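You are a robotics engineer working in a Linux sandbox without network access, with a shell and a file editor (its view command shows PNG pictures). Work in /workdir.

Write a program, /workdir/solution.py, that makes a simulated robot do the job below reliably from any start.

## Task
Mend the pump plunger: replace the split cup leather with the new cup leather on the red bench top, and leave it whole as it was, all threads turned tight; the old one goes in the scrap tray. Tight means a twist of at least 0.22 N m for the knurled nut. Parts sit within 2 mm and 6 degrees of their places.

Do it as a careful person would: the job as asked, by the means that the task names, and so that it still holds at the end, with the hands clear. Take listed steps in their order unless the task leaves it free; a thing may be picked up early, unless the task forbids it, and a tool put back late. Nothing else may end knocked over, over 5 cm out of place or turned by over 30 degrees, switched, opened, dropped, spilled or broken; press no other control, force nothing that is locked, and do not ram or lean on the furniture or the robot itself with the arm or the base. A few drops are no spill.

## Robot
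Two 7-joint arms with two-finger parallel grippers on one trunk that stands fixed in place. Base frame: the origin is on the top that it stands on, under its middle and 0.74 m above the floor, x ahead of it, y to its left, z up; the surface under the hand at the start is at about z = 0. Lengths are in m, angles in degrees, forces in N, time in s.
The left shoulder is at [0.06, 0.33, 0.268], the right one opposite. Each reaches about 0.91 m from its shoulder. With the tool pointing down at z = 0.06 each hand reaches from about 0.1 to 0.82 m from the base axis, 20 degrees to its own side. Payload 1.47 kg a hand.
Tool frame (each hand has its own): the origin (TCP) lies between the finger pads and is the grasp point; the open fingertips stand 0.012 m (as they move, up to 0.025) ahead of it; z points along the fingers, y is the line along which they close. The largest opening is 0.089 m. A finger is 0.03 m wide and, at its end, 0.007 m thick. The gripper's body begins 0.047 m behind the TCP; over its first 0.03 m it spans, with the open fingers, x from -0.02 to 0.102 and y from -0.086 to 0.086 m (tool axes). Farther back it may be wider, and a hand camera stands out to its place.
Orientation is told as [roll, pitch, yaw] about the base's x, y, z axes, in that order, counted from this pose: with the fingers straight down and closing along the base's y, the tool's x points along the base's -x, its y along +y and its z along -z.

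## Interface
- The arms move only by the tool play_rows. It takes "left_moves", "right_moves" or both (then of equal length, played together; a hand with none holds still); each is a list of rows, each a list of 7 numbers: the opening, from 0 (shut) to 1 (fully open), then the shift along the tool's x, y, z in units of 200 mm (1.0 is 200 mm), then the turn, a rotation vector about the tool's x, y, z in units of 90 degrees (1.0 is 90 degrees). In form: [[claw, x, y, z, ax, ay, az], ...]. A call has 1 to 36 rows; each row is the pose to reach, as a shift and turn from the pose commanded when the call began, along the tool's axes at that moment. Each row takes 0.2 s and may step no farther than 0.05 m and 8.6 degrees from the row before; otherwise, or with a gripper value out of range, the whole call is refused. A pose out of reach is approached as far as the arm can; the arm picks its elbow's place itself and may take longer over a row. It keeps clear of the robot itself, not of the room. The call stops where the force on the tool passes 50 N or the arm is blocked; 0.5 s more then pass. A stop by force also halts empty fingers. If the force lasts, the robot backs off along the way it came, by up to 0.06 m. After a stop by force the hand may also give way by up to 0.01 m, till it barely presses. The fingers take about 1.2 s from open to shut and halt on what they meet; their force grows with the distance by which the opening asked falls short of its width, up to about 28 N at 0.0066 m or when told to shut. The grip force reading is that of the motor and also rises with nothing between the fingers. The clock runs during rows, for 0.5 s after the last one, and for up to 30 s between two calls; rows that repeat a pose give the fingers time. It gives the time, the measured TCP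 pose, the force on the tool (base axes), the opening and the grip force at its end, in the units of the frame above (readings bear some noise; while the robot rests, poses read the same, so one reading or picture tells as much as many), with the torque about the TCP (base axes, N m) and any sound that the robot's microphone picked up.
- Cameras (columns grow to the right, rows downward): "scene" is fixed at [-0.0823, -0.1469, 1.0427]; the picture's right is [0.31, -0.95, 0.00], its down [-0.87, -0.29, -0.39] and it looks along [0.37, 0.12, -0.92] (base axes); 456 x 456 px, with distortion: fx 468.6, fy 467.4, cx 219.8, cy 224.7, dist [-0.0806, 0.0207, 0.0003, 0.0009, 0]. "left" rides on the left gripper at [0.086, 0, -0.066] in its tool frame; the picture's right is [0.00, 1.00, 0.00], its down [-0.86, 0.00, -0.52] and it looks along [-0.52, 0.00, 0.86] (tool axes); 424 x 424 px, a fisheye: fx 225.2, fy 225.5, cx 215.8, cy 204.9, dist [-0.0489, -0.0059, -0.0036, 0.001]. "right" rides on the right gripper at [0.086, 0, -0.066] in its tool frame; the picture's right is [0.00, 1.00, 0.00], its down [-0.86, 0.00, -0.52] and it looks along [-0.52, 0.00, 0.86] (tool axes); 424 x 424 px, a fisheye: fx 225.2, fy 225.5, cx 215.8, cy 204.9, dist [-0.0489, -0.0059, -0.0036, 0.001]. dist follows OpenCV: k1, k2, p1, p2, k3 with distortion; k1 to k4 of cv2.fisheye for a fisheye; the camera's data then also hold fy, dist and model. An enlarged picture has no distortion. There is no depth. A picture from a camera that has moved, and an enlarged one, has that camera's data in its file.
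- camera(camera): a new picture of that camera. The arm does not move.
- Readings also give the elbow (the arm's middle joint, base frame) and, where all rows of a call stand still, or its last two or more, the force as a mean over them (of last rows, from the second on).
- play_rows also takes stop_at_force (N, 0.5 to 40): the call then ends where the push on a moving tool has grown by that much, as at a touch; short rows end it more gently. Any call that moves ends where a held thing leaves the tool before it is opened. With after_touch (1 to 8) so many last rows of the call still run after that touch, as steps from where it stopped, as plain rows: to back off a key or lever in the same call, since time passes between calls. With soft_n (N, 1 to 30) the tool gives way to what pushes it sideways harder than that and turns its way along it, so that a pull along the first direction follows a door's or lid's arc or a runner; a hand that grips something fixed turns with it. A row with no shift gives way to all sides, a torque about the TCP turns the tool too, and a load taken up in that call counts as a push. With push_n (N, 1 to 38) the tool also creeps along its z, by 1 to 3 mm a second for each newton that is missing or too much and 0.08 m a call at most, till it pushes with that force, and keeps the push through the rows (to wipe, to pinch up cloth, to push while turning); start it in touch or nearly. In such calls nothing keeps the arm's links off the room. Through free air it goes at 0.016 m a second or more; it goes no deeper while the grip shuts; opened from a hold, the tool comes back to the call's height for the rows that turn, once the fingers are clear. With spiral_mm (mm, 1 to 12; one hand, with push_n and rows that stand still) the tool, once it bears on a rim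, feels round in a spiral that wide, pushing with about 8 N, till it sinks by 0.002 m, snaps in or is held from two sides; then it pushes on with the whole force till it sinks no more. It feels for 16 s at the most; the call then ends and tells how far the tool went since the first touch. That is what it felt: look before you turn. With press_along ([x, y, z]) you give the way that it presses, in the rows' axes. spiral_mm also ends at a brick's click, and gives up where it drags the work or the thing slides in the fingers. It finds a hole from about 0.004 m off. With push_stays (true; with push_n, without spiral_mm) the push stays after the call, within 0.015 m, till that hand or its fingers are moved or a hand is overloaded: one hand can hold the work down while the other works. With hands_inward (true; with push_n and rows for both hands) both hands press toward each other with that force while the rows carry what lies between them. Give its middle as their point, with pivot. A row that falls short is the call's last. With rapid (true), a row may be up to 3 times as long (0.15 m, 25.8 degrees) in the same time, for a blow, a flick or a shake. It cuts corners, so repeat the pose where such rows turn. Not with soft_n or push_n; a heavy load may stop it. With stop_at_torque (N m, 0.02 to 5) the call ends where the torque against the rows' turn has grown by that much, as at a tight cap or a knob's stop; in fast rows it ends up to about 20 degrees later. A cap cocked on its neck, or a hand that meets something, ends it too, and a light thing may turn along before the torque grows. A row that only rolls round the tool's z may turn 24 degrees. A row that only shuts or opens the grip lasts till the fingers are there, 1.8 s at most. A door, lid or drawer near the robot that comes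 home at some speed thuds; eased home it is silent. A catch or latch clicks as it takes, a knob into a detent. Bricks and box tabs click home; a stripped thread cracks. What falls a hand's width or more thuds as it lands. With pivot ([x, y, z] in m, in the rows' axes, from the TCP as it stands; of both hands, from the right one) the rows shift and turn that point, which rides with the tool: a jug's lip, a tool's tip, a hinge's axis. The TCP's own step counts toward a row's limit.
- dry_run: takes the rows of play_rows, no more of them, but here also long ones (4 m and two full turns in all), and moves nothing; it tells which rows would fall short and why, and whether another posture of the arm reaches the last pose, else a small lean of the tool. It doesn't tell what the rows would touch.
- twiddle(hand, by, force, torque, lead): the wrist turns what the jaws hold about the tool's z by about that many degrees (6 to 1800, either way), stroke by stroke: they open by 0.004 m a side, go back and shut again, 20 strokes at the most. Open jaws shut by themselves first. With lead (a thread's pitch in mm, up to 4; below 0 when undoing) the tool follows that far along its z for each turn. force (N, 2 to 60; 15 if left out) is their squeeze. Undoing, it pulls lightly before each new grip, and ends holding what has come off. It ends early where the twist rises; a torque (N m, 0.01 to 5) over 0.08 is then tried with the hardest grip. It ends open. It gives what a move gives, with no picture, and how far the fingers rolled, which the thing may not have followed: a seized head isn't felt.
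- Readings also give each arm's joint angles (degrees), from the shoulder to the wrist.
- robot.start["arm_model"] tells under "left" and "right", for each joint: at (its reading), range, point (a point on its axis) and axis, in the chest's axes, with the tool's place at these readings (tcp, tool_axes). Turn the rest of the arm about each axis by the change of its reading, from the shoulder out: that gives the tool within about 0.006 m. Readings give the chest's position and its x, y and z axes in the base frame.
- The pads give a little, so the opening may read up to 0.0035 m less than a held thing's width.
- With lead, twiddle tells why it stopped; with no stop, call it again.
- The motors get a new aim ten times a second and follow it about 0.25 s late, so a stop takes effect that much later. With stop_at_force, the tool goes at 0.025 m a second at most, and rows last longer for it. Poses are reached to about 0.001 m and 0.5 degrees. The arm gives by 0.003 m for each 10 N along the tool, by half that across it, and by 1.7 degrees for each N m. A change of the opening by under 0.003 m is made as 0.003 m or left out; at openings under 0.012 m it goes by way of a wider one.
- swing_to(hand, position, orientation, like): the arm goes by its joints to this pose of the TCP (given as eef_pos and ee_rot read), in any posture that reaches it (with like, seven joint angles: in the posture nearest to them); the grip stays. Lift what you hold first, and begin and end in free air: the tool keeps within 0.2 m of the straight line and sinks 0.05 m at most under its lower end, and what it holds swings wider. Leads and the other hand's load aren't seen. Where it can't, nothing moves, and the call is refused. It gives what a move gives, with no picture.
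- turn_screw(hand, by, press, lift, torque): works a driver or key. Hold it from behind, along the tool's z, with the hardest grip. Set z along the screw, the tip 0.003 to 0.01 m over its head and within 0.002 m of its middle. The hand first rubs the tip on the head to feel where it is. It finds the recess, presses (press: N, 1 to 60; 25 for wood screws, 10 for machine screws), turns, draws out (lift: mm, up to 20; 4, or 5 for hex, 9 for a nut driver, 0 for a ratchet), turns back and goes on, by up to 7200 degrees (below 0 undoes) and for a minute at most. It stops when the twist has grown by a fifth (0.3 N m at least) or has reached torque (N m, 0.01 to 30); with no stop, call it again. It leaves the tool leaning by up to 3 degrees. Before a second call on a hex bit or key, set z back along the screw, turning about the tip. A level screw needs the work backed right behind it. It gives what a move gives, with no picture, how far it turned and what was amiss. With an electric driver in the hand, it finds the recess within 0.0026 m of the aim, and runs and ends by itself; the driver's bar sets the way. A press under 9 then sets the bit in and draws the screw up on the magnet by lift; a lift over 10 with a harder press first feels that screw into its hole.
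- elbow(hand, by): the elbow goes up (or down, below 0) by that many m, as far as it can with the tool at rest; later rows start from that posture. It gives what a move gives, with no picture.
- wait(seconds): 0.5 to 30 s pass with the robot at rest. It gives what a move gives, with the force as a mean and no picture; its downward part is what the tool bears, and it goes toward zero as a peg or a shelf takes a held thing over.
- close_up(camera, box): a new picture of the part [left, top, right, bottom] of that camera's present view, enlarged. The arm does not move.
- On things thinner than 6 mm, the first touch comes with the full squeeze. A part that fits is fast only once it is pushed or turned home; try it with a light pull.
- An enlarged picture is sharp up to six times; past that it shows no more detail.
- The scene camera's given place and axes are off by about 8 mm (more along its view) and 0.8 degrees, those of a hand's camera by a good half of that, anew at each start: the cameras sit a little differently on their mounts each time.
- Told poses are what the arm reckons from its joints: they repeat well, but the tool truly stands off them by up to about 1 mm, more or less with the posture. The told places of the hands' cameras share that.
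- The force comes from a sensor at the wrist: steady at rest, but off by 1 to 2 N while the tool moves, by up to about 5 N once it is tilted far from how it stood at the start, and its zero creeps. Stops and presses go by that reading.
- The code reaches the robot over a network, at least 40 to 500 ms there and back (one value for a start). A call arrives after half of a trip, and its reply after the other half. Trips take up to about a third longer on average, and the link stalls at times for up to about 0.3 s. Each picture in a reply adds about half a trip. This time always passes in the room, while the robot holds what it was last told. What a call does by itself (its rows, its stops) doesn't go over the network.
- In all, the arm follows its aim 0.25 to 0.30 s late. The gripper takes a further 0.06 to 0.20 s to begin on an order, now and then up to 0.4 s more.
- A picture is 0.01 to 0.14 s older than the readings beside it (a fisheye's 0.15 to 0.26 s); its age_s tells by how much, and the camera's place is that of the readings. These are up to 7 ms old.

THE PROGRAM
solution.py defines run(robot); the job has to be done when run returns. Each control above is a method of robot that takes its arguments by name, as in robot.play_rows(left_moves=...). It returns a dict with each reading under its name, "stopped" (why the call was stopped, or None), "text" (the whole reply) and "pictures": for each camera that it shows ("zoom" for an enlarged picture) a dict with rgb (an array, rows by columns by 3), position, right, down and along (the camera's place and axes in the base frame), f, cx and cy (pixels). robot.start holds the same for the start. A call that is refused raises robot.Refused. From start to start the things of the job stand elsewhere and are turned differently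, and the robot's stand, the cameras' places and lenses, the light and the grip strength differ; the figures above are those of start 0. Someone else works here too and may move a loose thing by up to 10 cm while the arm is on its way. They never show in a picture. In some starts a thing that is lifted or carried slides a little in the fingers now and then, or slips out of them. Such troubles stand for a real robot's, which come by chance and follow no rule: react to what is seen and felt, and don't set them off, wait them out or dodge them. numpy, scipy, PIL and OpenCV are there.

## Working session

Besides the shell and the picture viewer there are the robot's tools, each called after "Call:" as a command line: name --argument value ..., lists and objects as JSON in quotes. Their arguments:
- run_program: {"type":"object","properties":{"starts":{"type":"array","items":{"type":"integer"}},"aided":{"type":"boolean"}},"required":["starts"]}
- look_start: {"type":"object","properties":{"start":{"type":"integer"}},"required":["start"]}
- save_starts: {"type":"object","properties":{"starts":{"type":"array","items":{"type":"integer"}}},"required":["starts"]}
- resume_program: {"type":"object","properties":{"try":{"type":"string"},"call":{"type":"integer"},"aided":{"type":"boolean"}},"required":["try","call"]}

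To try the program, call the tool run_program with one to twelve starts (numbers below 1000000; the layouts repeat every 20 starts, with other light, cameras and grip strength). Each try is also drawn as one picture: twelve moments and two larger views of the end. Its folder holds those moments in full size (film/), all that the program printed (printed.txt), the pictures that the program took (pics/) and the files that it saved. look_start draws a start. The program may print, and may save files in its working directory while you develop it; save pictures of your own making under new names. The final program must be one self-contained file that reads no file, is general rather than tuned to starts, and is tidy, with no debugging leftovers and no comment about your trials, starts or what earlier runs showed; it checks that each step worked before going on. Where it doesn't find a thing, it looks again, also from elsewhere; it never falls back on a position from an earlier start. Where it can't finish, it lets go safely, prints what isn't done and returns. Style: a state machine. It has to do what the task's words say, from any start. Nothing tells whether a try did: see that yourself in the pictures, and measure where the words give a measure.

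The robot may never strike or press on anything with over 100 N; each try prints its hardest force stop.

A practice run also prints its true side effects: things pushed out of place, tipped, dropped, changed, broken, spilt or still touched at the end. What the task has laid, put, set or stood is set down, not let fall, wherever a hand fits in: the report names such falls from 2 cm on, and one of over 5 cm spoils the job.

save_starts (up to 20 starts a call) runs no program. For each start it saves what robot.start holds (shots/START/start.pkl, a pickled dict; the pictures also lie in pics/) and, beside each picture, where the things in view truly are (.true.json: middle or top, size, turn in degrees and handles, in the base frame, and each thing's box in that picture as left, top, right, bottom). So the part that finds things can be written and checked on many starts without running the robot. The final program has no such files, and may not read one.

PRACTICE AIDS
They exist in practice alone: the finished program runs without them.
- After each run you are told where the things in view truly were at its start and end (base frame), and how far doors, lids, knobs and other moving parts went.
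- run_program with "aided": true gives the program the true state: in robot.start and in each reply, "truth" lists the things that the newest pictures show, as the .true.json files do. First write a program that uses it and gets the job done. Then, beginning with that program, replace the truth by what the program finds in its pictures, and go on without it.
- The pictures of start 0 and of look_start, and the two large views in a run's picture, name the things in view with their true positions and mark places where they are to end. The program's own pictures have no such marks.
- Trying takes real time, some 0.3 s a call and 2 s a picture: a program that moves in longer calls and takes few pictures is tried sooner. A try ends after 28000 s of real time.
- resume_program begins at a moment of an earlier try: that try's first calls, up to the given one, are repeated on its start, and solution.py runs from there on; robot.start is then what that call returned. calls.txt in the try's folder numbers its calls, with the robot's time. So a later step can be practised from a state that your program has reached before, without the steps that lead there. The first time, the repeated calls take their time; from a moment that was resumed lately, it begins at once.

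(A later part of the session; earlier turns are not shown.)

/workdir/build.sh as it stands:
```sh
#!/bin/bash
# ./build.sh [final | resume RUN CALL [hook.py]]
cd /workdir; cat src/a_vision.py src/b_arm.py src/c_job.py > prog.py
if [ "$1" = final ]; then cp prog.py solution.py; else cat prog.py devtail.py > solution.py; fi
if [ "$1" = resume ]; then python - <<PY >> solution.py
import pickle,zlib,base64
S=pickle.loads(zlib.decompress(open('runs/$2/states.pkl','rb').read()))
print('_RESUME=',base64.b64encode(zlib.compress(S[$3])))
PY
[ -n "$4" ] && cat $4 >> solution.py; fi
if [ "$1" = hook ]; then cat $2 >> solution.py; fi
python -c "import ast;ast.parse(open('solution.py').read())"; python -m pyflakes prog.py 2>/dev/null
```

```bash
cd /workdir && cat src/c_job.py
```

```text
# ---------------------------------------------------------------- the job

# The plunger from the bottom up: each part and the height of its foot.
STACK = ((LEATHER, 0.056), (SPACER, 0.072), (LEATHER, 0.086), (FOLLOWER, 0.102), (WASHER, 0.117), (NUT, 0.121))
PITCH = 2 * MM
THREAD_LENGTH = 8 * MM
STROKE = 100                # the wrist turns the nut from so far on one side of its middle to the other
TIGHT = 0.36                # N m, well over the 0.22 asked for
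LOWEST_OVER_ROD = 0.0855    # any lower, and the palm meets the rod
SPARE_OPENING = 16 * MM
HIGH = 0.38                 # clear of everything on the bench
GOOD_MATCH = 0.5


@dataclass(eq=False)
class Part:
    kind: Kind
    seat: float                 # the height of its foot on the rod
    foot: np.ndarray = None     # where it lies, or was last seen

    @property
    def width(self):
        return 2 * self.kind.radius

    def grip_height(self, on_rod):
        """The height of the TCP over its foot when it is gripped."""
        tips = (-1.5 if on_rod else 0.3) * MM if self.kind is WASHER else 2.5 * MM
        return tips + fingertip(self.width)


class State(Enum):
    SURVEY = auto()
    CALIBRATE = auto()
    DECIDE = auto()
    UNSCREW = auto()
    LIFT_OFF = auto()
    PARK = auto()
    SCRAP = auto()
    SEARCH = auto()
    FETCH = auto()
    FIT = auto()
    START_THREAD = auto()
    TIGHTEN = auto()
    INSPECT = auto()
    RECOVER = auto()
    DONE = auto()


class Mender:
    """The state machine. Each state is the method of its name, and returns the next state."""

    def __init__(self, robot):
        self.robot = robot
        self.arms = [Arm(robot, "left"), Arm(robot, "right")]
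        self.worker = None      # the arm that works at the rod
        self.arm = None         # the arm that is out over the bench; the other one is folded away
        self.rod = self.tray = self.leaflet = self.back = self.bench = None
        self.rod_yaw = None     # the middle of the wrist's strokes at the rod
        self.stack = [Part(kind, seat) for kind, seat in STACK]
        self.goal = []          # the stack as it is to be
        self.new, self.split = Part(LEATHER, 0), None
        self.loose = []         # parts that lie at known places
        self.part = None        # the part that is being handled
        self.in_hand = None     # its foot in the tool frame
        self.nut_rise = 0.0
        self.scrapped = self.tight = False
        self.visits = {}

    def run(self, state=State.SURVEY):
        try:
            while state is not State.DONE:
                state = self.step(state)
            print("The plunger is mended.")
        except Stuck as reason:
            self.let_go()
            print(f"Stopped: {reason}. Not done: {', '.join(self.undone())}.")

    def step(self, state):
        visit = (state, self.part)
        self.visits[visit] = self.visits.get(visit, 0) + 1
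        if self.visits[visit] > {State.SURVEY: 3, State.DECIDE: 30}.get(state, 8):
            raise Stuck(f"the step {state.name} keeps failing")
        try:
            return getattr(self, state.name.lower())()
        except Dropped:
            print(f"The {self.part.kind.name} left the fingers.")
            self.part.foot = self.arm.place() * (1, 1, 0)
            return State.SEARCH
        except (Blocked, self.robot.Refused) as reason:
            print(f"{state.name} was hindered: {reason}")
            return State.RECOVER

    # ------------------------------------------------------------ states

    def survey(self):
        """Finds the plunger, the tray, the leaflet and the new leather, and chooses the working arm."""
        for arm in self.arms:
            arm.go(arm.pose.at_height(max(HIGH, arm.pose.place[2])))
        for x, y in ((0.25, 0.17), (0.32, 0.14), (0.24, 0.28)):
            for arm in sorted(self.arms, key=lambda arm: arm.side * arm.pose.place[1]):
                arm.swing(self.lookout(arm, x, y))
            views = [arm.picture() for arm in self.arms]
            self.rod, self.tray = find_plunger(views), find_tray(views)
            if self.rod is not None and self.tray is not None:
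                self.back = self.tray[1] - 90
                self.leaflet = find_leaflet(views, self.back)
                if self.leaflet is not None:
                    break
        else:
            raise Stuck("the plunger, the tray or the leaflet is not to be seen")
        ends = [self.leaflet[0] + side * LEAFLET_WIDTH / 2 * direction(self.leaflet[1] + 90) for side in (-1, 1)]
        self.bench = Delaunay([self.rod, self.tray[0], *ends, *(arm.shoulder for arm in self.arms)])
        self.loose = []
        any(self.spot(arm, view, self.new) for arm, view in zip(self.arms, views))
        self.worker = self.arm = min(self.arms, key=self.strain)
        self.rod_yaw = self.roomy_yaw()
        self.fold(self.helper())
        return State.CALIBRATE

    def calibrate(self):
        """Looks at the nut from all round, to learn where the rod is and how the camera sits."""
        arm, nut = self.worker, self.stack[-1]
        arm.open(FULL_OPENING)
        views, poses = [], []
        for twist, ahead, aside, height in ((0, 0, 0, 0.215), (-90, 0, 0, 0.17), (0, 0, 0, 0.17), (90, 0, 0, 0.17),
                                            (0, 0, 0.04, 0.19), (0, 0, -0.04, 0.19), (0, -0.05, 0, 0.19)):
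            over = self.over_rod(height, twist)
            vantage = replace(over, place=over.place + over.axes @ (ahead, aside, 0))
            if self.route(vantage) is None:
                continue
            self.travel(vantage, rest=2)
            foot = np.r_[self.rod, nut.seat]
            view = arm.close_up([foot + NUT.height * UP], NUT.radius + 15 * MM)
            pose, match = fit_standing(view, NUT, foot, 15, depth=10)
            if match > GOOD_MATCH:
                views.append(view)
                poses.append(pose)
                self.rod = np.mean(poses, axis=0)[:2] * MM
        if len(views) < 5:
            return State.SURVEY
        mount, pose, error = calibrate(views, poses)
        if error > 2:
            return State.SURVEY
        arm.mount, self.rod = mount, pose[:2] * MM
        self.tell_leathers_apart()
        return State.DECIDE

    def decide(self):
        if self.stack != self.goal[:len(self.stack)]:
            self.part = self.stack[-1]
            return State.UNSCREW if self.part.kind is NUT else State.LIFT_OFF
        if not self.scrapped:
            self.part = self.split
        elif self.stack != self.goal:
            self.part = self.goal[len(self.stack)]
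        else:
            self.part = self.stack[-1]
            return State.INSPECT if self.tight else State.TIGHTEN
        return State.FETCH if self.part in self.loose else State.SEARCH

    def unscrew(self):
        """Turns the nut off under a light pull, so that it stays in the fingers when the thread ends."""
        arm = self.use(self.worker)
        self.tight = False
        self.come_to_nut(-STROKE)
        for _ in range(14):
            self.grip_nut(-STROKE)
            rise = PITCH * 2 * STROKE / 360
            arm.go(arm.pose.raised(rise + 0.5 * MM))
            arm.roll(2 * STROKE)
            self.nut_rise = min(self.nut_rise + rise, THREAD_LENGTH)
            if self.nut_rise == THREAD_LENGTH and not self.thread_holds():
                self.stack.pop()
                return self.draw_off()
            arm.open(self.part.width + SPARE_OPENING)
        raise Stuck("the nut does not come off")

    def lift_off(self):
        """Takes the top part off the rod."""
        arm, part = self.use(self.worker), self.part
        grip = self.over_rod(max(part.seat + part.grip_height(on_rod=True), LOWEST_OVER_ROD))
        arm.open(part.width + SPARE_OPENING)
        self.travel(grip.at_height(0.17))
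        if not (arm.go(grip, stop_at_force=8) and arm.shut_on(part.width)):
            return State.RECOVER
        self.stack.pop()
        self.in_hand = np.array([0, 0, grip.place[2] - part.seat])
        return self.draw_off()

    def park(self):
        """Sets the held part down on a free piece of the bench."""
        arm, part = self.arm, self.part
        for spot in self.free_spots():
            for stance in self.stances(arm, spot, part.width + SPARE_OPENING, self.in_hand, arm.pose.lean, 12 * MM)[:2]:
                if abs(arm.twist_of(stance)) < 100 and self.can_get_to(stance):
                    if self.set_down(stance):
                        part.foot = spot
                        self.loose.append(part)
                        return State.DECIDE
                    self.loose.append(Part(SPACER, 0, spot))
                    return State.PARK
        raise Stuck(f"there is no free place for the {part.kind.name}")

    def scrap(self):
        """Sets the split leather down in the tray, with the fingers along its longer side."""
        arm, part = self.arm, self.part
        for twist in (0, 70, -70):
            self.travel(self.within_reach(arm, self.tray[0], 0.2, twist))
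            tray = find_tray([arm.picture()], self.tray[0], (0.22, 0.22))
            if tray is not None:
                self.tray = tray
                break
        else:
            raise Stuck("the tray is not to be seen")
        floor = np.r_[self.tray[0], TRAY_FLOOR]
        for stance in self.stances(arm, floor, part.width + 10 * MM, self.in_hand, arm.pose.lean):
            if self.can_get_to(stance):
                if not self.set_down(stance, 10 * MM):
                    return State.SCRAP
                part.foot = floor
                view = arm.close_up([floor + part.kind.height * UP], part.kind.radius + 12 * MM)
                self.scrapped = fit_standing(view, part.kind, floor, 12)[1] > GOOD_MATCH
                return State.DECIDE
        return State.PARK

    def search(self):
        """Looks for a part that is not where it was thought to be, from one place after another."""
        part = self.part
        if part in self.loose:
            self.loose.remove(part)
        self.arm.open(FULL_OPENING)
        last_seen = self.rod if part.foot is None else part.foot[:2]
        if distance(last_seen, self.rod) < 0.03 and self.fell_on_rod():
            return State.DECIDE
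        for arm in (self.worker, self.helper()):
            self.use(arm)
            for shift in ((0, 0), (0.1, 0.13), (0.1, -0.13), (-0.08, -0.2), (-0.08, 0.2)):
                vantage = self.within_reach(arm, last_seen + shift, 0.32, 0)
                if self.can_get_to(vantage, 0):
                    self.travel(vantage, rest=1)
                    if self.spot(arm, arm.picture(), part):
                        return State.DECIDE
        raise Stuck(f"the {part.kind.name} is not to be found")

    def fetch(self):
        """Picks the part up from where it lies, after a last look at it."""
        part = self.part
        stance = self.choose_grip()
        arm = self.arm
        arm.open(part.width + SPARE_OPENING)
        self.travel(stance.raised(0.045), rest=2)
        view = arm.close_up([part.foot + part.kind.height * UP], part.kind.radius + 12 * MM)
        pose, match = fit_standing(view, part.kind, part.foot, 12)
        if match < GOOD_MATCH:
            return State.SEARCH
        shift = np.r_[pose[:2] * MM - part.foot[:2], 0]
        part.foot, stance = part.foot + shift, replace(stance, place=stance.place + shift)
        arm.go(stance.raised(0.03))
        if not (arm.go(stance, stop_at_force=6) and arm.shut_on(part.width)):
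            return State.SEARCH
        self.loose.remove(part)
        self.in_hand = (part.foot - stance.place) @ stance.axes
        arm.go(stance.raised(0.02), rest=1)
        if part is self.split:
            return State.SCRAP
        return State.FIT if arm is self.worker and abs(stance.lean) < 3 else State.PARK

    def fit(self):
        """Measures how the part is held, brings it over the rod and feels it down to its seat."""
        arm, part = self.arm, self.part
        nudge = np.zeros(3)
        for angle in (0, 180, 90, 270, 45, 225, 135, 315):
            if not self.on_rod():
                if not self.measure_held():
                    break
                self.travel(self.bore_at(ROD.height + part.kind.bore_foot + 8 * MM))
            if part.kind is NUT:
                return State.START_THREAD
            if self.slide_down(nudge):
                arm.open(part.width + SPARE_OPENING)
                self.stack.append(part)
                arm.go(arm.pose.at_height(0.17))
                return State.DECIDE
            arm.go(arm.pose.raised(3 * MM), rest=1)
            nudge = np.r_[MM * direction(angle), 0]
        return self.draw_off()

    def start_thread(self):
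        """Sets the nut on the end of the thread and turns it until the thread holds it."""
        arm, nut = self.arm, self.part
        start = self.bore_at(nut.seat + THREAD_LENGTH)
        arm.follow(arm.pose.path_to(start.raised(4 * MM), 5 * MM, 8)
                   + start.raised(4 * MM).path_to(start.raised(-2.5 * MM), 0.6 * MM, 8), stop_at_force=3)
        if arm.pose.place[2] < start.place[2] + 1.2 * MM:
            arm.go(arm.pose.raised(-0.5 * MM))
            self.nut_rise = THREAD_LENGTH
            if self.turn_nut(8, 0.2) and self.thread_holds():
                arm.open(nut.width + SPARE_OPENING)
                self.stack.append(nut)
                return State.TIGHTEN
        self.draw_off()
        return State.FIT

    def tighten(self):
        """Runs the nut down, and turns it on in small steps until the twist is reached."""
        arm = self.use(self.worker)
        self.come_to_nut(STROKE)
        for _ in range(16):
            self.grip_nut(STROKE)
            while self.stroke_left() > 5 and not self.tight:
                self.tight = not self.turn_nut(23 if self.nut_rise > PITCH else 5, 0.15) and self.wrench()
            arm.open(self.part.width + SPARE_OPENING)
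            if self.tight:
                return State.INSPECT
        raise Stuck("the nut does not get tight")

    def inspect(self):
        """Checks by the height of the nut that all parts are home, and takes the hand away."""
        arm, nut = self.use(self.worker), self.stack[-1]
        self.travel(self.over_rod(0.17), rest=2)
        foot = np.r_[self.rod, nut.seat]
        pose, match = fit_standing(arm.close_up([foot + NUT.height * UP], NUT.radius + 8 * MM), NUT, foot, 3, depth=8)
        if match < GOOD_MATCH or pose[2] * MM > nut.seat + 1.5 * MM:
            self.tight = False
            self.nut_rise = float(np.clip(pose[2] * MM - nut.seat, 0, THREAD_LENGTH))
            return State.TIGHTEN
        self.travel(arm.pose.at_height(0.3))
        return State.DONE

    def recover(self):
        """Backs out after a move that did not end as it should."""
        arm = self.arm
        if not self.goal:
            return State.SURVEY
        if arm.holding and self.part not in self.stack:
            return self.draw_off()
< truncated lines 339-377 >
... np.r_[pose[:2] * MM, 0]
                self.loose.append(part)
                return True
        return False

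    def fell_on_rod(self):
        """Whether the part has slid down the rod onto the stack."""
        arm, part = self.use(self.worker), self.part
        self.travel(self.over_rod(0.17), rest=2)
        foot = np.r_[self.rod, part.seat + (THREAD_LENGTH if part.kind is NUT else 0)]
        view = arm.close_up([foot + part.kind.height * UP], part.kind.radius + 8 * MM)
        if fit_standing(view, part.kind, foot, 3, depth=2)[1] < GOOD_MATCH:
            return False
        self.stack.append(part)
        self.nut_rise = THREAD_LENGTH
        return True

    def measure_held(self):
        """Finds where the part sits in the fingers. False if it is not held squarely."""
        arm, kind = self.arm, self.part.kind
        foot = arm.place() + arm.axes() @ self.in_hand
        pose, match = fit_held(arm.close_up([foot, foot + kind.height * UP], kind.radius + 6 * MM), kind, foot)
        if match > GOOD_MATCH:
            self.in_hand = (pose[:3] * MM + kind.bore_foot * (axis_of(pose) - UP) - arm.place()) @ arm.axes()
        return match > GOOD_MATCH and np.hypot(*pose[3:]) < 2.5

    # ------------------------------------------------------------ at the rod

    def roomy_yaw(self):
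        """A yaw, near the wrist's middle, from which it can make its strokes clear of the fixtures."""
        def room(twist):
            sweep = [Pose(np.r_[self.rod, 0.145], self.worker.yaw_at(self.rod, twist + turn))
                     for turn in range(-STROKE - 30, STROKE + 1, 10)]
            return min(self.room_at(sweep, hand_shape(0.06), self.fixtures()).min(), 0.025)

        return self.worker.yaw_at(self.rod, max((0, 20, -20, 40, -40, 60, -60), key=room))

    def over_rod(self, height, twist=0):
        return Pose(np.r_[self.rod, height], self.rod_yaw + twist)

    def bore_at(self, height):
        """The pose at which the held part is in line with the rod, its bore beginning at this height."""
        foot = self.over_rod(height - self.part.kind.bore_foot, STROKE if self.part.kind is NUT else 0)
        return replace(foot, place=foot.place - foot.axes @ self.in_hand)

    def on_rod(self):
        """Whether the rod is in the bore of the held part."""
        entry = self.bore_at(ROD.height).place
        return distance(self.arm.pose.place, entry) < 0.01 and self.arm.pose.place[2] < entry[2]

    def draw_off(self):
        """Lifts the held part until it is about to leave the rod."""
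        arm = self.arm
        if self.on_rod() and not arm.go(arm.pose.at_height(self.bore_at(ROD.height).place[2]), stop_at_force=15):
            raise Blocked(f"the {self.part.kind.name} binds on the rod")
        return State.SCRAP if self.part is self.split else State.PARK

    def slide_down(self, nudge):
        """Lowers the held part, slowly where it may touch. True if it got to its seat."""
        arm, part = self.arm, self.part
        entry = self.bore_at(ROD.height)
        top, seat = entry.place[2], self.bore_at(part.seat + part.kind.bore_foot).place[2]
        path = [replace(entry, place=entry.place + nudge).at_height(arm.pose.place[2])]
        for height, step in ((top + 2 * MM, 5), (top - 4 * MM, 1), (seat + 2 * MM, 2), (seat - 2 * MM, 1)):
            height = max(height, LOWEST_OVER_ROD)
            if height < path[-1].place[2]:
                path += path[-1].path_to(path[-1].at_height(height), step * MM, 8)
        arm.follow(path, stop_at_force=4)
        return arm.pose.place[2] < max(seat, LOWEST_OVER_ROD) + 5 * MM

    def nut_grip(self):
        return self.part.seat + self.nut_rise + self.part.grip_height(on_rod=True)

    def come_to_nut(self, twist):
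        arm = self.arm
        if distance(arm.pose.place, self.rod) > 3 * MM or arm.pose.place[2] > self.nut_grip() + 5 * MM:
            arm.open(self.part.width + SPARE_OPENING)
            self.travel(self.over_rod(0.18, twist))
            if not arm.go(self.over_rod(self.nut_grip(), twist), stop_at_force=8):
                raise Blocked("the fingers do not pass the nut")

    def grip_nut(self, twist):
        """Takes a new hold of the nut."""
        arm = self.arm
        grip = self.over_rod(self.nut_grip(), twist)
        arm.go(replace(grip, yaw=arm.pose.yaw))
        if abs(grip.yaw - arm.pose.yaw) > 1:
            arm.roll(grip.yaw - arm.pose.yaw)
        arm.trim()
        if not arm.shut_on(self.part.width):
            raise Blocked("the nut is not between the fingers")
        self.in_hand = np.array([0, 0, self.part.grip_height(on_rod=True)])

    def stroke_left(self):
        return self.arm.pose.yaw - self.rod_yaw + STROKE

    def turn_nut(self, pace, torque):
        """Turns the held nut down its thread to the end of the stroke. False if the torque ended that."""
        arm, begin, angle = self.arm, self.arm.pose, -self.stroke_left()
        if pace > 8:
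            arm.go(begin.raised(PITCH * angle / 720))
            free = arm.roll(angle, stop_at_torque=torque)
        else:
            end = begin.raised(PITCH * angle / 360, angle)
            end = replace(end, place=end.place + (begin.axes - end.axes) @ self.in_hand)
            free = arm.go(end, turn=pace, stop_at_torque=torque)
        self.nut_rise = max(self.nut_rise + PITCH * (arm.pose.yaw - begin.yaw) / 360, 0)
        return free

    def thread_holds(self):
        """Tries the held nut with a light pull."""
        return not self.arm.go(self.arm.pose.raised(6 * MM), step=MM, stop_at_force=6)

    def wrench(self):
        """Turns the seated nut on by small steps. True once it has stood the twist."""
        arm, twists, stood = self.arm, [0, 0], 0
        while self.stroke_left() > -30 and len(twists) < 40 and stood < TIGHT:
            arm.roll(-2, rest=3)
            twists.append(arm.read("moment")[2])
            stood = max(stood, np.mean(twists[-3:]))
        return stood > 0.8 * TIGHT

    # ------------------------------------------------------------ on the bench

    def choose_grip(self):
        """Brings out an arm that can grip the part, the working one if it can, and gives the pose."""
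        part = self.part
        self.loose.remove(part)
        try:
            for arm in (self.worker, self.helper()):
                in_hand = np.array([0, 0, part.grip_height(on_rod=False)])
                for stance in self.stances(arm, part.foot, part.width + SPARE_OPENING, in_hand)[:6]:
                    self.use(arm)
                    if self.can_get_to(stance):
                        return stance
        finally:
            self.loose.append(part)
        raise Stuck(f"no hand can get at the {part.kind.name}")

    def set_down(self, stance, spare=SPARE_OPENING):
        """Lowers the held part until it touches, and lets go. False if it meets something too early."""
        arm = self.arm
        self.travel(stance.raised(0.045))
        if not arm.go(stance.raised(8 * MM), stop_at_force=6):
            arm.go(stance.raised(0.045))
            return False
        arm.go(stance.raised(-4 * MM), step=1.5 * MM, stop_at_force=3)
        arm.open(self.part.width + spare)
        arm.go(stance.raised(0.045), rest=1)
        return True

    def free_spots(self):
        """Places for a part on the bench, those near the rod and easy to reach first."""
        spots = Plan(self.rod, (0.36, 0.36), 0.02).points(0).reshape(-1, 3)
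        others = [replace(solid, radius=0.045) for solid in self.lying()]
        spots = spots[(self.bench.find_simplex(spots[:, :2]) >= 0)
                      & (clearance([*self.fixtures(), *self.workpieces(), *others], spots) >= 0)]
        room = clearance([replace(solid, height=1) for solid in (*self.fixtures(), *self.workpieces(), *others)], spots)
        return sorted(spots[room > 0.045], key=lambda spot: distance(spot, self.rod) + sum(
            awkwardness(arm.reach_to(spot)) for arm in {self.arm, self.worker}))

    # ------------------------------------------------------------ getting about

    def fixtures(self):
        """What the hand keeps away from: the robot's stand, the leaflet and the room behind that."""
        foot, yaw = self.leaflet
        middle = foot + direction(yaw) * LEAFLET_DEPTH / 2
        behind = self.rod + direction(self.back) * ((middle - self.rod) @ direction(self.back) + 0.62)
        return [Solid(np.zeros(2), 0.1, 0.075), Solid(np.zeros(2), 1, 0.05),
                *(Solid(arm.shoulder, 0.35, 0.065) for arm in self.arms),
                Solid(middle, LEAFLET_HEIGHT, 0.005, (LEAFLET_DEPTH, LEAFLET_WIDTH), yaw, LEAFLET_LEAN),
                Solid(behind, 2, 0, (1, 4), self.back)]

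    def workpieces(self):
        """The plunger in its vise on its board, and the walls of the tray."""
        top = self.stack[-1].seat + self.stack[-1].kind.height if self.stack else 0.06
        middle, yaw = self.tray
        length, width = TRAY_SIZE
        walls = [Solid(middle + direction(yaw + turn) * across / 2, TRAY_HEIGHT, 0.002, (0, along), yaw + turn)
                 for turn, across, along in zip((0, 90, 180, 270), (length, width) * 2, (width, length) * 2)]
        return [Solid(self.rod, ROD.height, ROD.radius), Solid(self.rod, top, LEATHER.radius),
                Solid(self.rod, 0.05, 0, (0.08, 0.07), self.back), Solid(self.rod, 0.014, 0, (0.1, 0.15), self.back),
                *walls]

    def lying(self):
        return [Solid(part.foot, part.foot[2] + part.kind.height, part.kind.radius) for part in self.loose]

    def room_at(self, poses, shape, solids=None):
        points = np.array([pose.place + shape @ pose.axes.T for pose in poses])
        return clearance(solids or [*self.fixtures(), *self.workpieces(), *self.lying()], points).min(1)

    def stances(self, arm, foot, opening, in_hand, lean=0.0, margin=4 * MM):
        """Poses in which the hand has room with a part's foot at this place, best first."""
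        if not 0.17 < arm.reach_to(foot) < 0.74:
            return []
        twists = np.arange(-150, 151, 10)
        turned = [Pose(foot, arm.yaw_at(foot, twist), lean) for twist in twists]
        poses = [replace(pose, place=foot - pose.axes @ in_hand) for pose in turned]
        room = self.room_at(poses, hand_shape(opening))
        cost = (twists / 90) ** 2 + 0.03 / np.clip(room, MM, 0.03)
        return [poses[k] for k in np.argsort(cost) if room[k] > margin]

    def route(self, goal):
        """Corners of the lowest clear way to the goal: up, across and down; None if there is none."""
        arm, start = self.arm, self.arm.pose
        shape = hand_shape(self.part.width if arm.holding else arm.opening)
        if arm.holding:
            rim = [self.in_hand + self.part.kind.radius * np.r_[direction(angle), 0] for angle in range(0, 360, 30)]
            shape = np.vstack([shape, rim, self.in_hand])
        lowest = max(start.place[2], goal.place[2])
        for height in sorted({max(lowest, level) for level in (0, 0.12, 0.168, 0.19, 0.21, 0.26, 0.33)}):
            for via in ([], [Pose(np.r_[self.rod, height], arm.yaw_at(self.rod, 0))]):
                corners = [start.at_height(height), *via, goal.at_height(height)]
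                across = [pose for a, b in zip(corners, corners[1:]) for pose in a.path_to(b, 0.015, 10)]
                ends = min(self.room_at([corners[0], corners[-1]], shape).min() - MM, 0.012)
                if (self.room_at(across, shape).min() > max(ends, 3 * MM)
                        and min(arm.reach_to(pose.place) for pose in across) > 0.16):
                    return [*corners, goal]
        return None

    def can_get_to(self, pose, hover=0.045):
        corners = self.route(pose.raised(hover))
        return corners is not None and self.arm.can_follow([*corners, pose])

    def travel(self, goal, rest=0):
        arm, corners = self.arm, self.route(goal)
        if corners is None:
            raise Blocked("there is no clear way")
        path = [arm.pose]
        for corner in corners:
            if np.linalg.norm(corner.place - path[-1].place) > 0.1 * MM or not np.allclose(corner.axes, path[-1].axes):
                path += [*path[-1].path_to(corner, 0.03, 8), corner]
        arm.follow(path[1:] + [goal] * max(rest - 1, len(path) == 1))
        arm.keep_elbow_up()
        arm.trim()

    def rise_clear(self):
        self.arm.go(self.arm.pose.at_height(max(self.arm.pose.place[2], 0.2)), stop_at_force=20)

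    def within_reach(self, arm, place, height, twist):
        outward = place[:2] - arm.shoulder
        place = arm.shoulder + unit(outward) * np.clip(np.linalg.norm(outward), 0.22, 0.58)
        return Pose(np.r_[place, height], arm.yaw_at(place, twist))

    def lookout(self, arm, x=0.25, y=0.17):
        return Pose(np.array([x, arm.side * y, HIGH]), 0 if arm.side > 0 else 360)

    def helper(self):
        return next(arm for arm in self.arms if arm is not self.worker)

    def strain(self, arm):
        """How awkward the job is for this arm."""
        places = [self.rod, self.rod, self.tray[0], *(part.foot for part in self.loose)]
        return sum(awkwardness(arm.reach_to(place)) for place in places)

    def fold(self, arm):
        """Puts an arm out of the other's way, and not toward the room behind the bench."""
        arm.go(arm.pose.at_height(max(HIGH, arm.pose.place[2])))
        outward, reach = (0, 0.2) if arm.side * self.back > 20 else (40, 0.25)
        place = np.r_[arm.shoulder + reach * direction(arm.side * outward), 0.44]
        arm.swing(Pose(place, arm.yaw_at(place, arm.side * 120)))

    def use(self, arm):
        if arm is not self.arm:
            self.fold(self.arm)
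            self.arm = arm
            arm.swing(self.lookout(arm))
        return arm

    # ------------------------------------------------------------ giving up

    def let_go(self):
        """Sets down what the hand holds, where it can, and lifts the hand clear."""
        arm = self.arm
        try:
            if arm is not None and arm.holding:
                if self.part not in self.stack:
                    arm.go(arm.pose.at_height(0.01), step=3 * MM, stop_at_force=4)
                arm.open(self.part.width + SPARE_OPENING)
            if arm is not None:
                self.rise_clear()
        except (Dropped, Blocked, self.robot.Refused):
            print("The hand could not be taken clear.")

    def undone(self):
        steps = (("the split leather is not in the tray", self.scrapped),
                 ("the plunger is not put together with the new leather", self.stack == self.goal),
                 ("the nut is not known to be tight", self.tight))
        return [text for text, done in steps if not done] or ["the last look at the plunger"]


def awkwardness(reach):
    """A cost for working at this distance from the shoulder."""
    return 2 * max(0.28 - reach, reach - 0.52, 0) + (0 if 0.2 < reach < 0.68 else 0.5)


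def run(robot):
    Mender(robot).run()
```

```bash
cd /workdir && sed -n 325,385p src/c_job.py && cat devtail.py && cat lg.sh
```

```text
        if match < GOOD_MATCH or pose[2] * MM > nut.seat + 1.5 * MM:
            self.tight = False
            self.nut_rise = float(np.clip(pose[2] * MM - nut.seat, 0, THREAD_LENGTH))
            return State.TIGHTEN
        self.travel(arm.pose.at_height(0.3))
        return State.DONE

    def recover(self):
        """Backs out after a move that did not end as it should."""
        arm = self.arm
        if not self.goal:
            return State.SURVEY
        if arm.holding and self.part not in self.stack:
            return self.draw_off()
        arm.open(max(arm.opening, self.part.width + SPARE_OPENING))
        self.rise_clear()
        return State.SEARCH if self.part in self.loose else State.DECIDE

    # ------------------------------------------------------------ looking

    def tell_leathers_apart(self):
        """The split leather has lost the colour of the sound one. The new one is to take its place."""
        arm = self.worker
        over = self.over_rod(0.17)
        self.travel(replace(over, place=over.place + over.axes @ (0.025, 0, 0)), rest=1)
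        view = arm.picture()
        facing = bearing(view.position[:2] - self.rod)

        def redness(leather):
            wall = np.array([[np.r_[self.rod + LEATHER.radius * direction(facing + angle), leather.seat + height]
                              for angle in range(-40, 41, 10)] for height in (5 * MM, 8 * MM)])
            return np.median(view.hues(wall).sum(-1))

        self.split = min((part for part in self.stack if part.kind is LEATHER), key=redness)
        self.split.kind, self.new.seat = SPLIT, self.split.seat
        self.goal = [self.new if part is self.split else part for part in self.stack]

    def spot(self, arm, view, part):
        """Looks closely at what may be the part in this picture, and notes its place if it is."""
        def allowed(points):
            free = clearance([*self.fixtures(), *self.lying()], points * (1, 1, 0)) > 5 * MM
            for height in (0.07, 0.1, 0.13):
                share = (height - points[..., 2:]) / (view.position[2] - points[..., 2:])
                sight = points + share * (view.position - points)
                free &= np.linalg.norm(sight[..., :2] - self.rod, axis=-1) > 0.03
            return free

        for place in loose_candidates(view, part.kind, allowed):
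            foot = np.r_[place, 0]
            close = arm.close_up([foot + part.kind.height * UP], part.kind.radius + 15 * MM)
            pose, match = fit_standing(close, part.kind, foot, 12)
            if match > GOOD_MATCH:
                part.foot = np.r_[pose[:2] * MM, 0]
                self.loose.append(part)
                return True
        return False

    def fell_on_rod(self):
        """Whether the part has slid down the rod onto the stack."""
        arm, part = self.use(self.worker), self.part
        self.travel(self.over_rod(0.17), rest=2)


# ======== development logging ========
import pickle as _pk, traceback as _tb, time as _tm
_RESUME=None; _HOOK=None; _LOG=[]; _F=[None]
def _w(*a): print(*a,file=_F[0],flush=True)
class _Proxy:
    def __init__(s,r): s.r=r; s.start=r.start; s.Refused=r.Refused; s.truth=r.start.get('truth'); s.n=0
    def __getattr__(s,name):
        def f(**kw):
            s.n+=1
            try: r=getattr(s.r,name)(**kw)
            except s.Refused as e: _w(s.n,name,'REFUSED',e); _LOG.append((name,kw,{'refused':str(e)})); raise
            _LOG.append((name,kw,r))
            h=kw.get('hand') or kw.get('camera') or ('left' if 'left_moves' in kw else 'right')
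            if r.get('truth'): s.truth=r['truth']
            if name=='dry_run': _w('  ',s.n,'dry',r['text'][:150].replace('\n',' ')); return r
            if 'time' not in r: _w('  ',s.n,name,kw); return r
            x=[l[:110] for l in r['text'].split('\n') if 'heard' in l or 'out of reach' in l]
            m=_M[0]; T=''
            if m is not None and m.part is not None and r.get('truth'):
                c=[t for t in r['truth'] if t['name']==m.part.kind.name]
                if c: t=min(c,key=lambda t:np.linalg.norm(np.array(t['centre'])-r[h+'_eef_pos'])); T=f"T{t['centre']} y{t['yaw']:.0f} t{t['tilt']}"
            g={k:v for k,v in kw.items() if k.startswith('stop')}
            _w(f"  {s.n} [{r['time']}] {'' if name=='play_rows' else name[:5]} {h[0]} p{r[h+'_eef_pos']} r{r[h+'_ee_rot']} F{r[h+'_ft_force']} Mz{r[h+'_moment'][2]} g{r[h+'_finger_gap']} j{[round(j) for j in r[h+'_joint angles']]} {T} {list(g.values()) or ''} {'STOP'+r['stopped'][14:18] if 'as far along' in (r['stopped'] or '') else (r['stopped'] or '')[:110]} {x or ''}")
            return r
        return f
_M=[None]; _FITS=[]
def _wrap(name):
    f=globals()[name]
    def g(view,kind,foot,*a,**k):
        out=f(view,kind,foot,*a,**k); _w('    FIT',name,kind.name,np.round(out[0],2).tolist(),'exp',np.round(np.asarray(foot)*1e3,1).tolist(),'match',round(out[1],2))
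        _FITS.append((_M[0].robot.n,name,kind.name,out[0],out[1],view.position.copy(),view.axes.copy(),view.tool_axes,view.tcp)); return out
    globals()[name]=g
for _n in [n for n in list(globals()) if n.startswith('fit_') and n!='fit_part']: _wrap(_n)
_cal=calibrate
def calibrate(v,p):
    o=_cal(v,p); _w('    CAL',np.round(o[0],2),np.round(o[1],2),round(o[2],2)); return o
_go=Arm.follow
def _g(self,goal,*a,**k):
    o=_go(self,goal,*a,**k); e=(self.place()-self.pose.place)*1e3; r=unit(self.pose.place[:2]-self.shoulder)
    _F[0].seek(_F[0].tell()-1); _w(f" E r{e[:2]@r:.1f} t{e[1]*r[0]-e[0]*r[1]:.1f} z{e[2]:.1f}"); return o
Arm.follow=_g
_STATES={}
_CL={c.__name__:c for c in (Part,Kind,Pose,Arm,View,State)}
class _P(_pk.Pickler):
    def persistent_id(s,o):
        if isinstance(o,_Proxy): return 'robot'
        if isinstance(o,Kind): return 'K'+[n for n,v in globals().items() if v is o][0]
        if isinstance(o,type) and o.__name__ in _CL and _CL[o.__name__] is o: return 'C'+o.__name__
class _U(_pk.Unpickler):
    def persistent_load(s,p): return s.robot if p=='robot' else globals()[p[1:]]
def _dump(m,state):
    import io; b=io.BytesIO()
    keep=[(a,a.reply) for a in m.arms]
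    for a in m.arms: a.reply={k:v for k,v in a.reply.items() if k not in('pictures','arm_model','truth')}
    _P(b).dump((state.name,{k:v for k,v in m.__dict__.items() if k!='visits'})); _STATES[m.robot.n]=b.getvalue()
    for a,r in keep: a.reply=r
_step=Mender.step
def _st(self,state):
    _w(state.name,self.part.kind.name if self.part else '','@',self.robot.n); _dump(self,state); return _step(self,state)
Mender.step=_st
def run(robot):
    _F[0]=open('log.txt','w'); p=_Proxy(robot); t0=_tm.time()
    try:
        if _RESUME:
            import io,zlib,base64
            u=_U(io.BytesIO(zlib.decompress(base64.b64decode(_RESUME)))); u.robot=p; name,dd=u.load()
            m=Mender.__new__(Mender); m.__dict__.update(dd); m.visits={}; _M[0]=m; p.n=0
            if _HOOK: _HOOK(m,State[name])
            else: m.run(State[name])
        else:
            m=Mender(p); _M[0]=m; m.run()
    except Exception: print(_tb.format_exc()[-900:]); _w(_tb.format_exc())
    _w('END real',round(_tm.time()-t0))
    _pk.dump((robot.start,_LOG,_FITS),open('log.pkl','wb'))
    import zlib; open('states.pkl','wb').write(zlib.compress(_pk.dumps(_STATES)))
#!/bin/bash
# lg.sh RUN FROM TO  (call numbers)
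awk -v a=$2 -v b=$3 '{ if ($1 ~ /^[0-9]+$/) n=$1; if (n>=a && n<=b) print }' /workdir/runs/$1/log.txt | sed 's/ j\[[^]]*\]//; s/, /,/g; s/  */ /g' | cut -c1-${4:-190}
```

```bash
cd /workdir && ./build.sh && nproc && free -g
```

```text
(no output)
```

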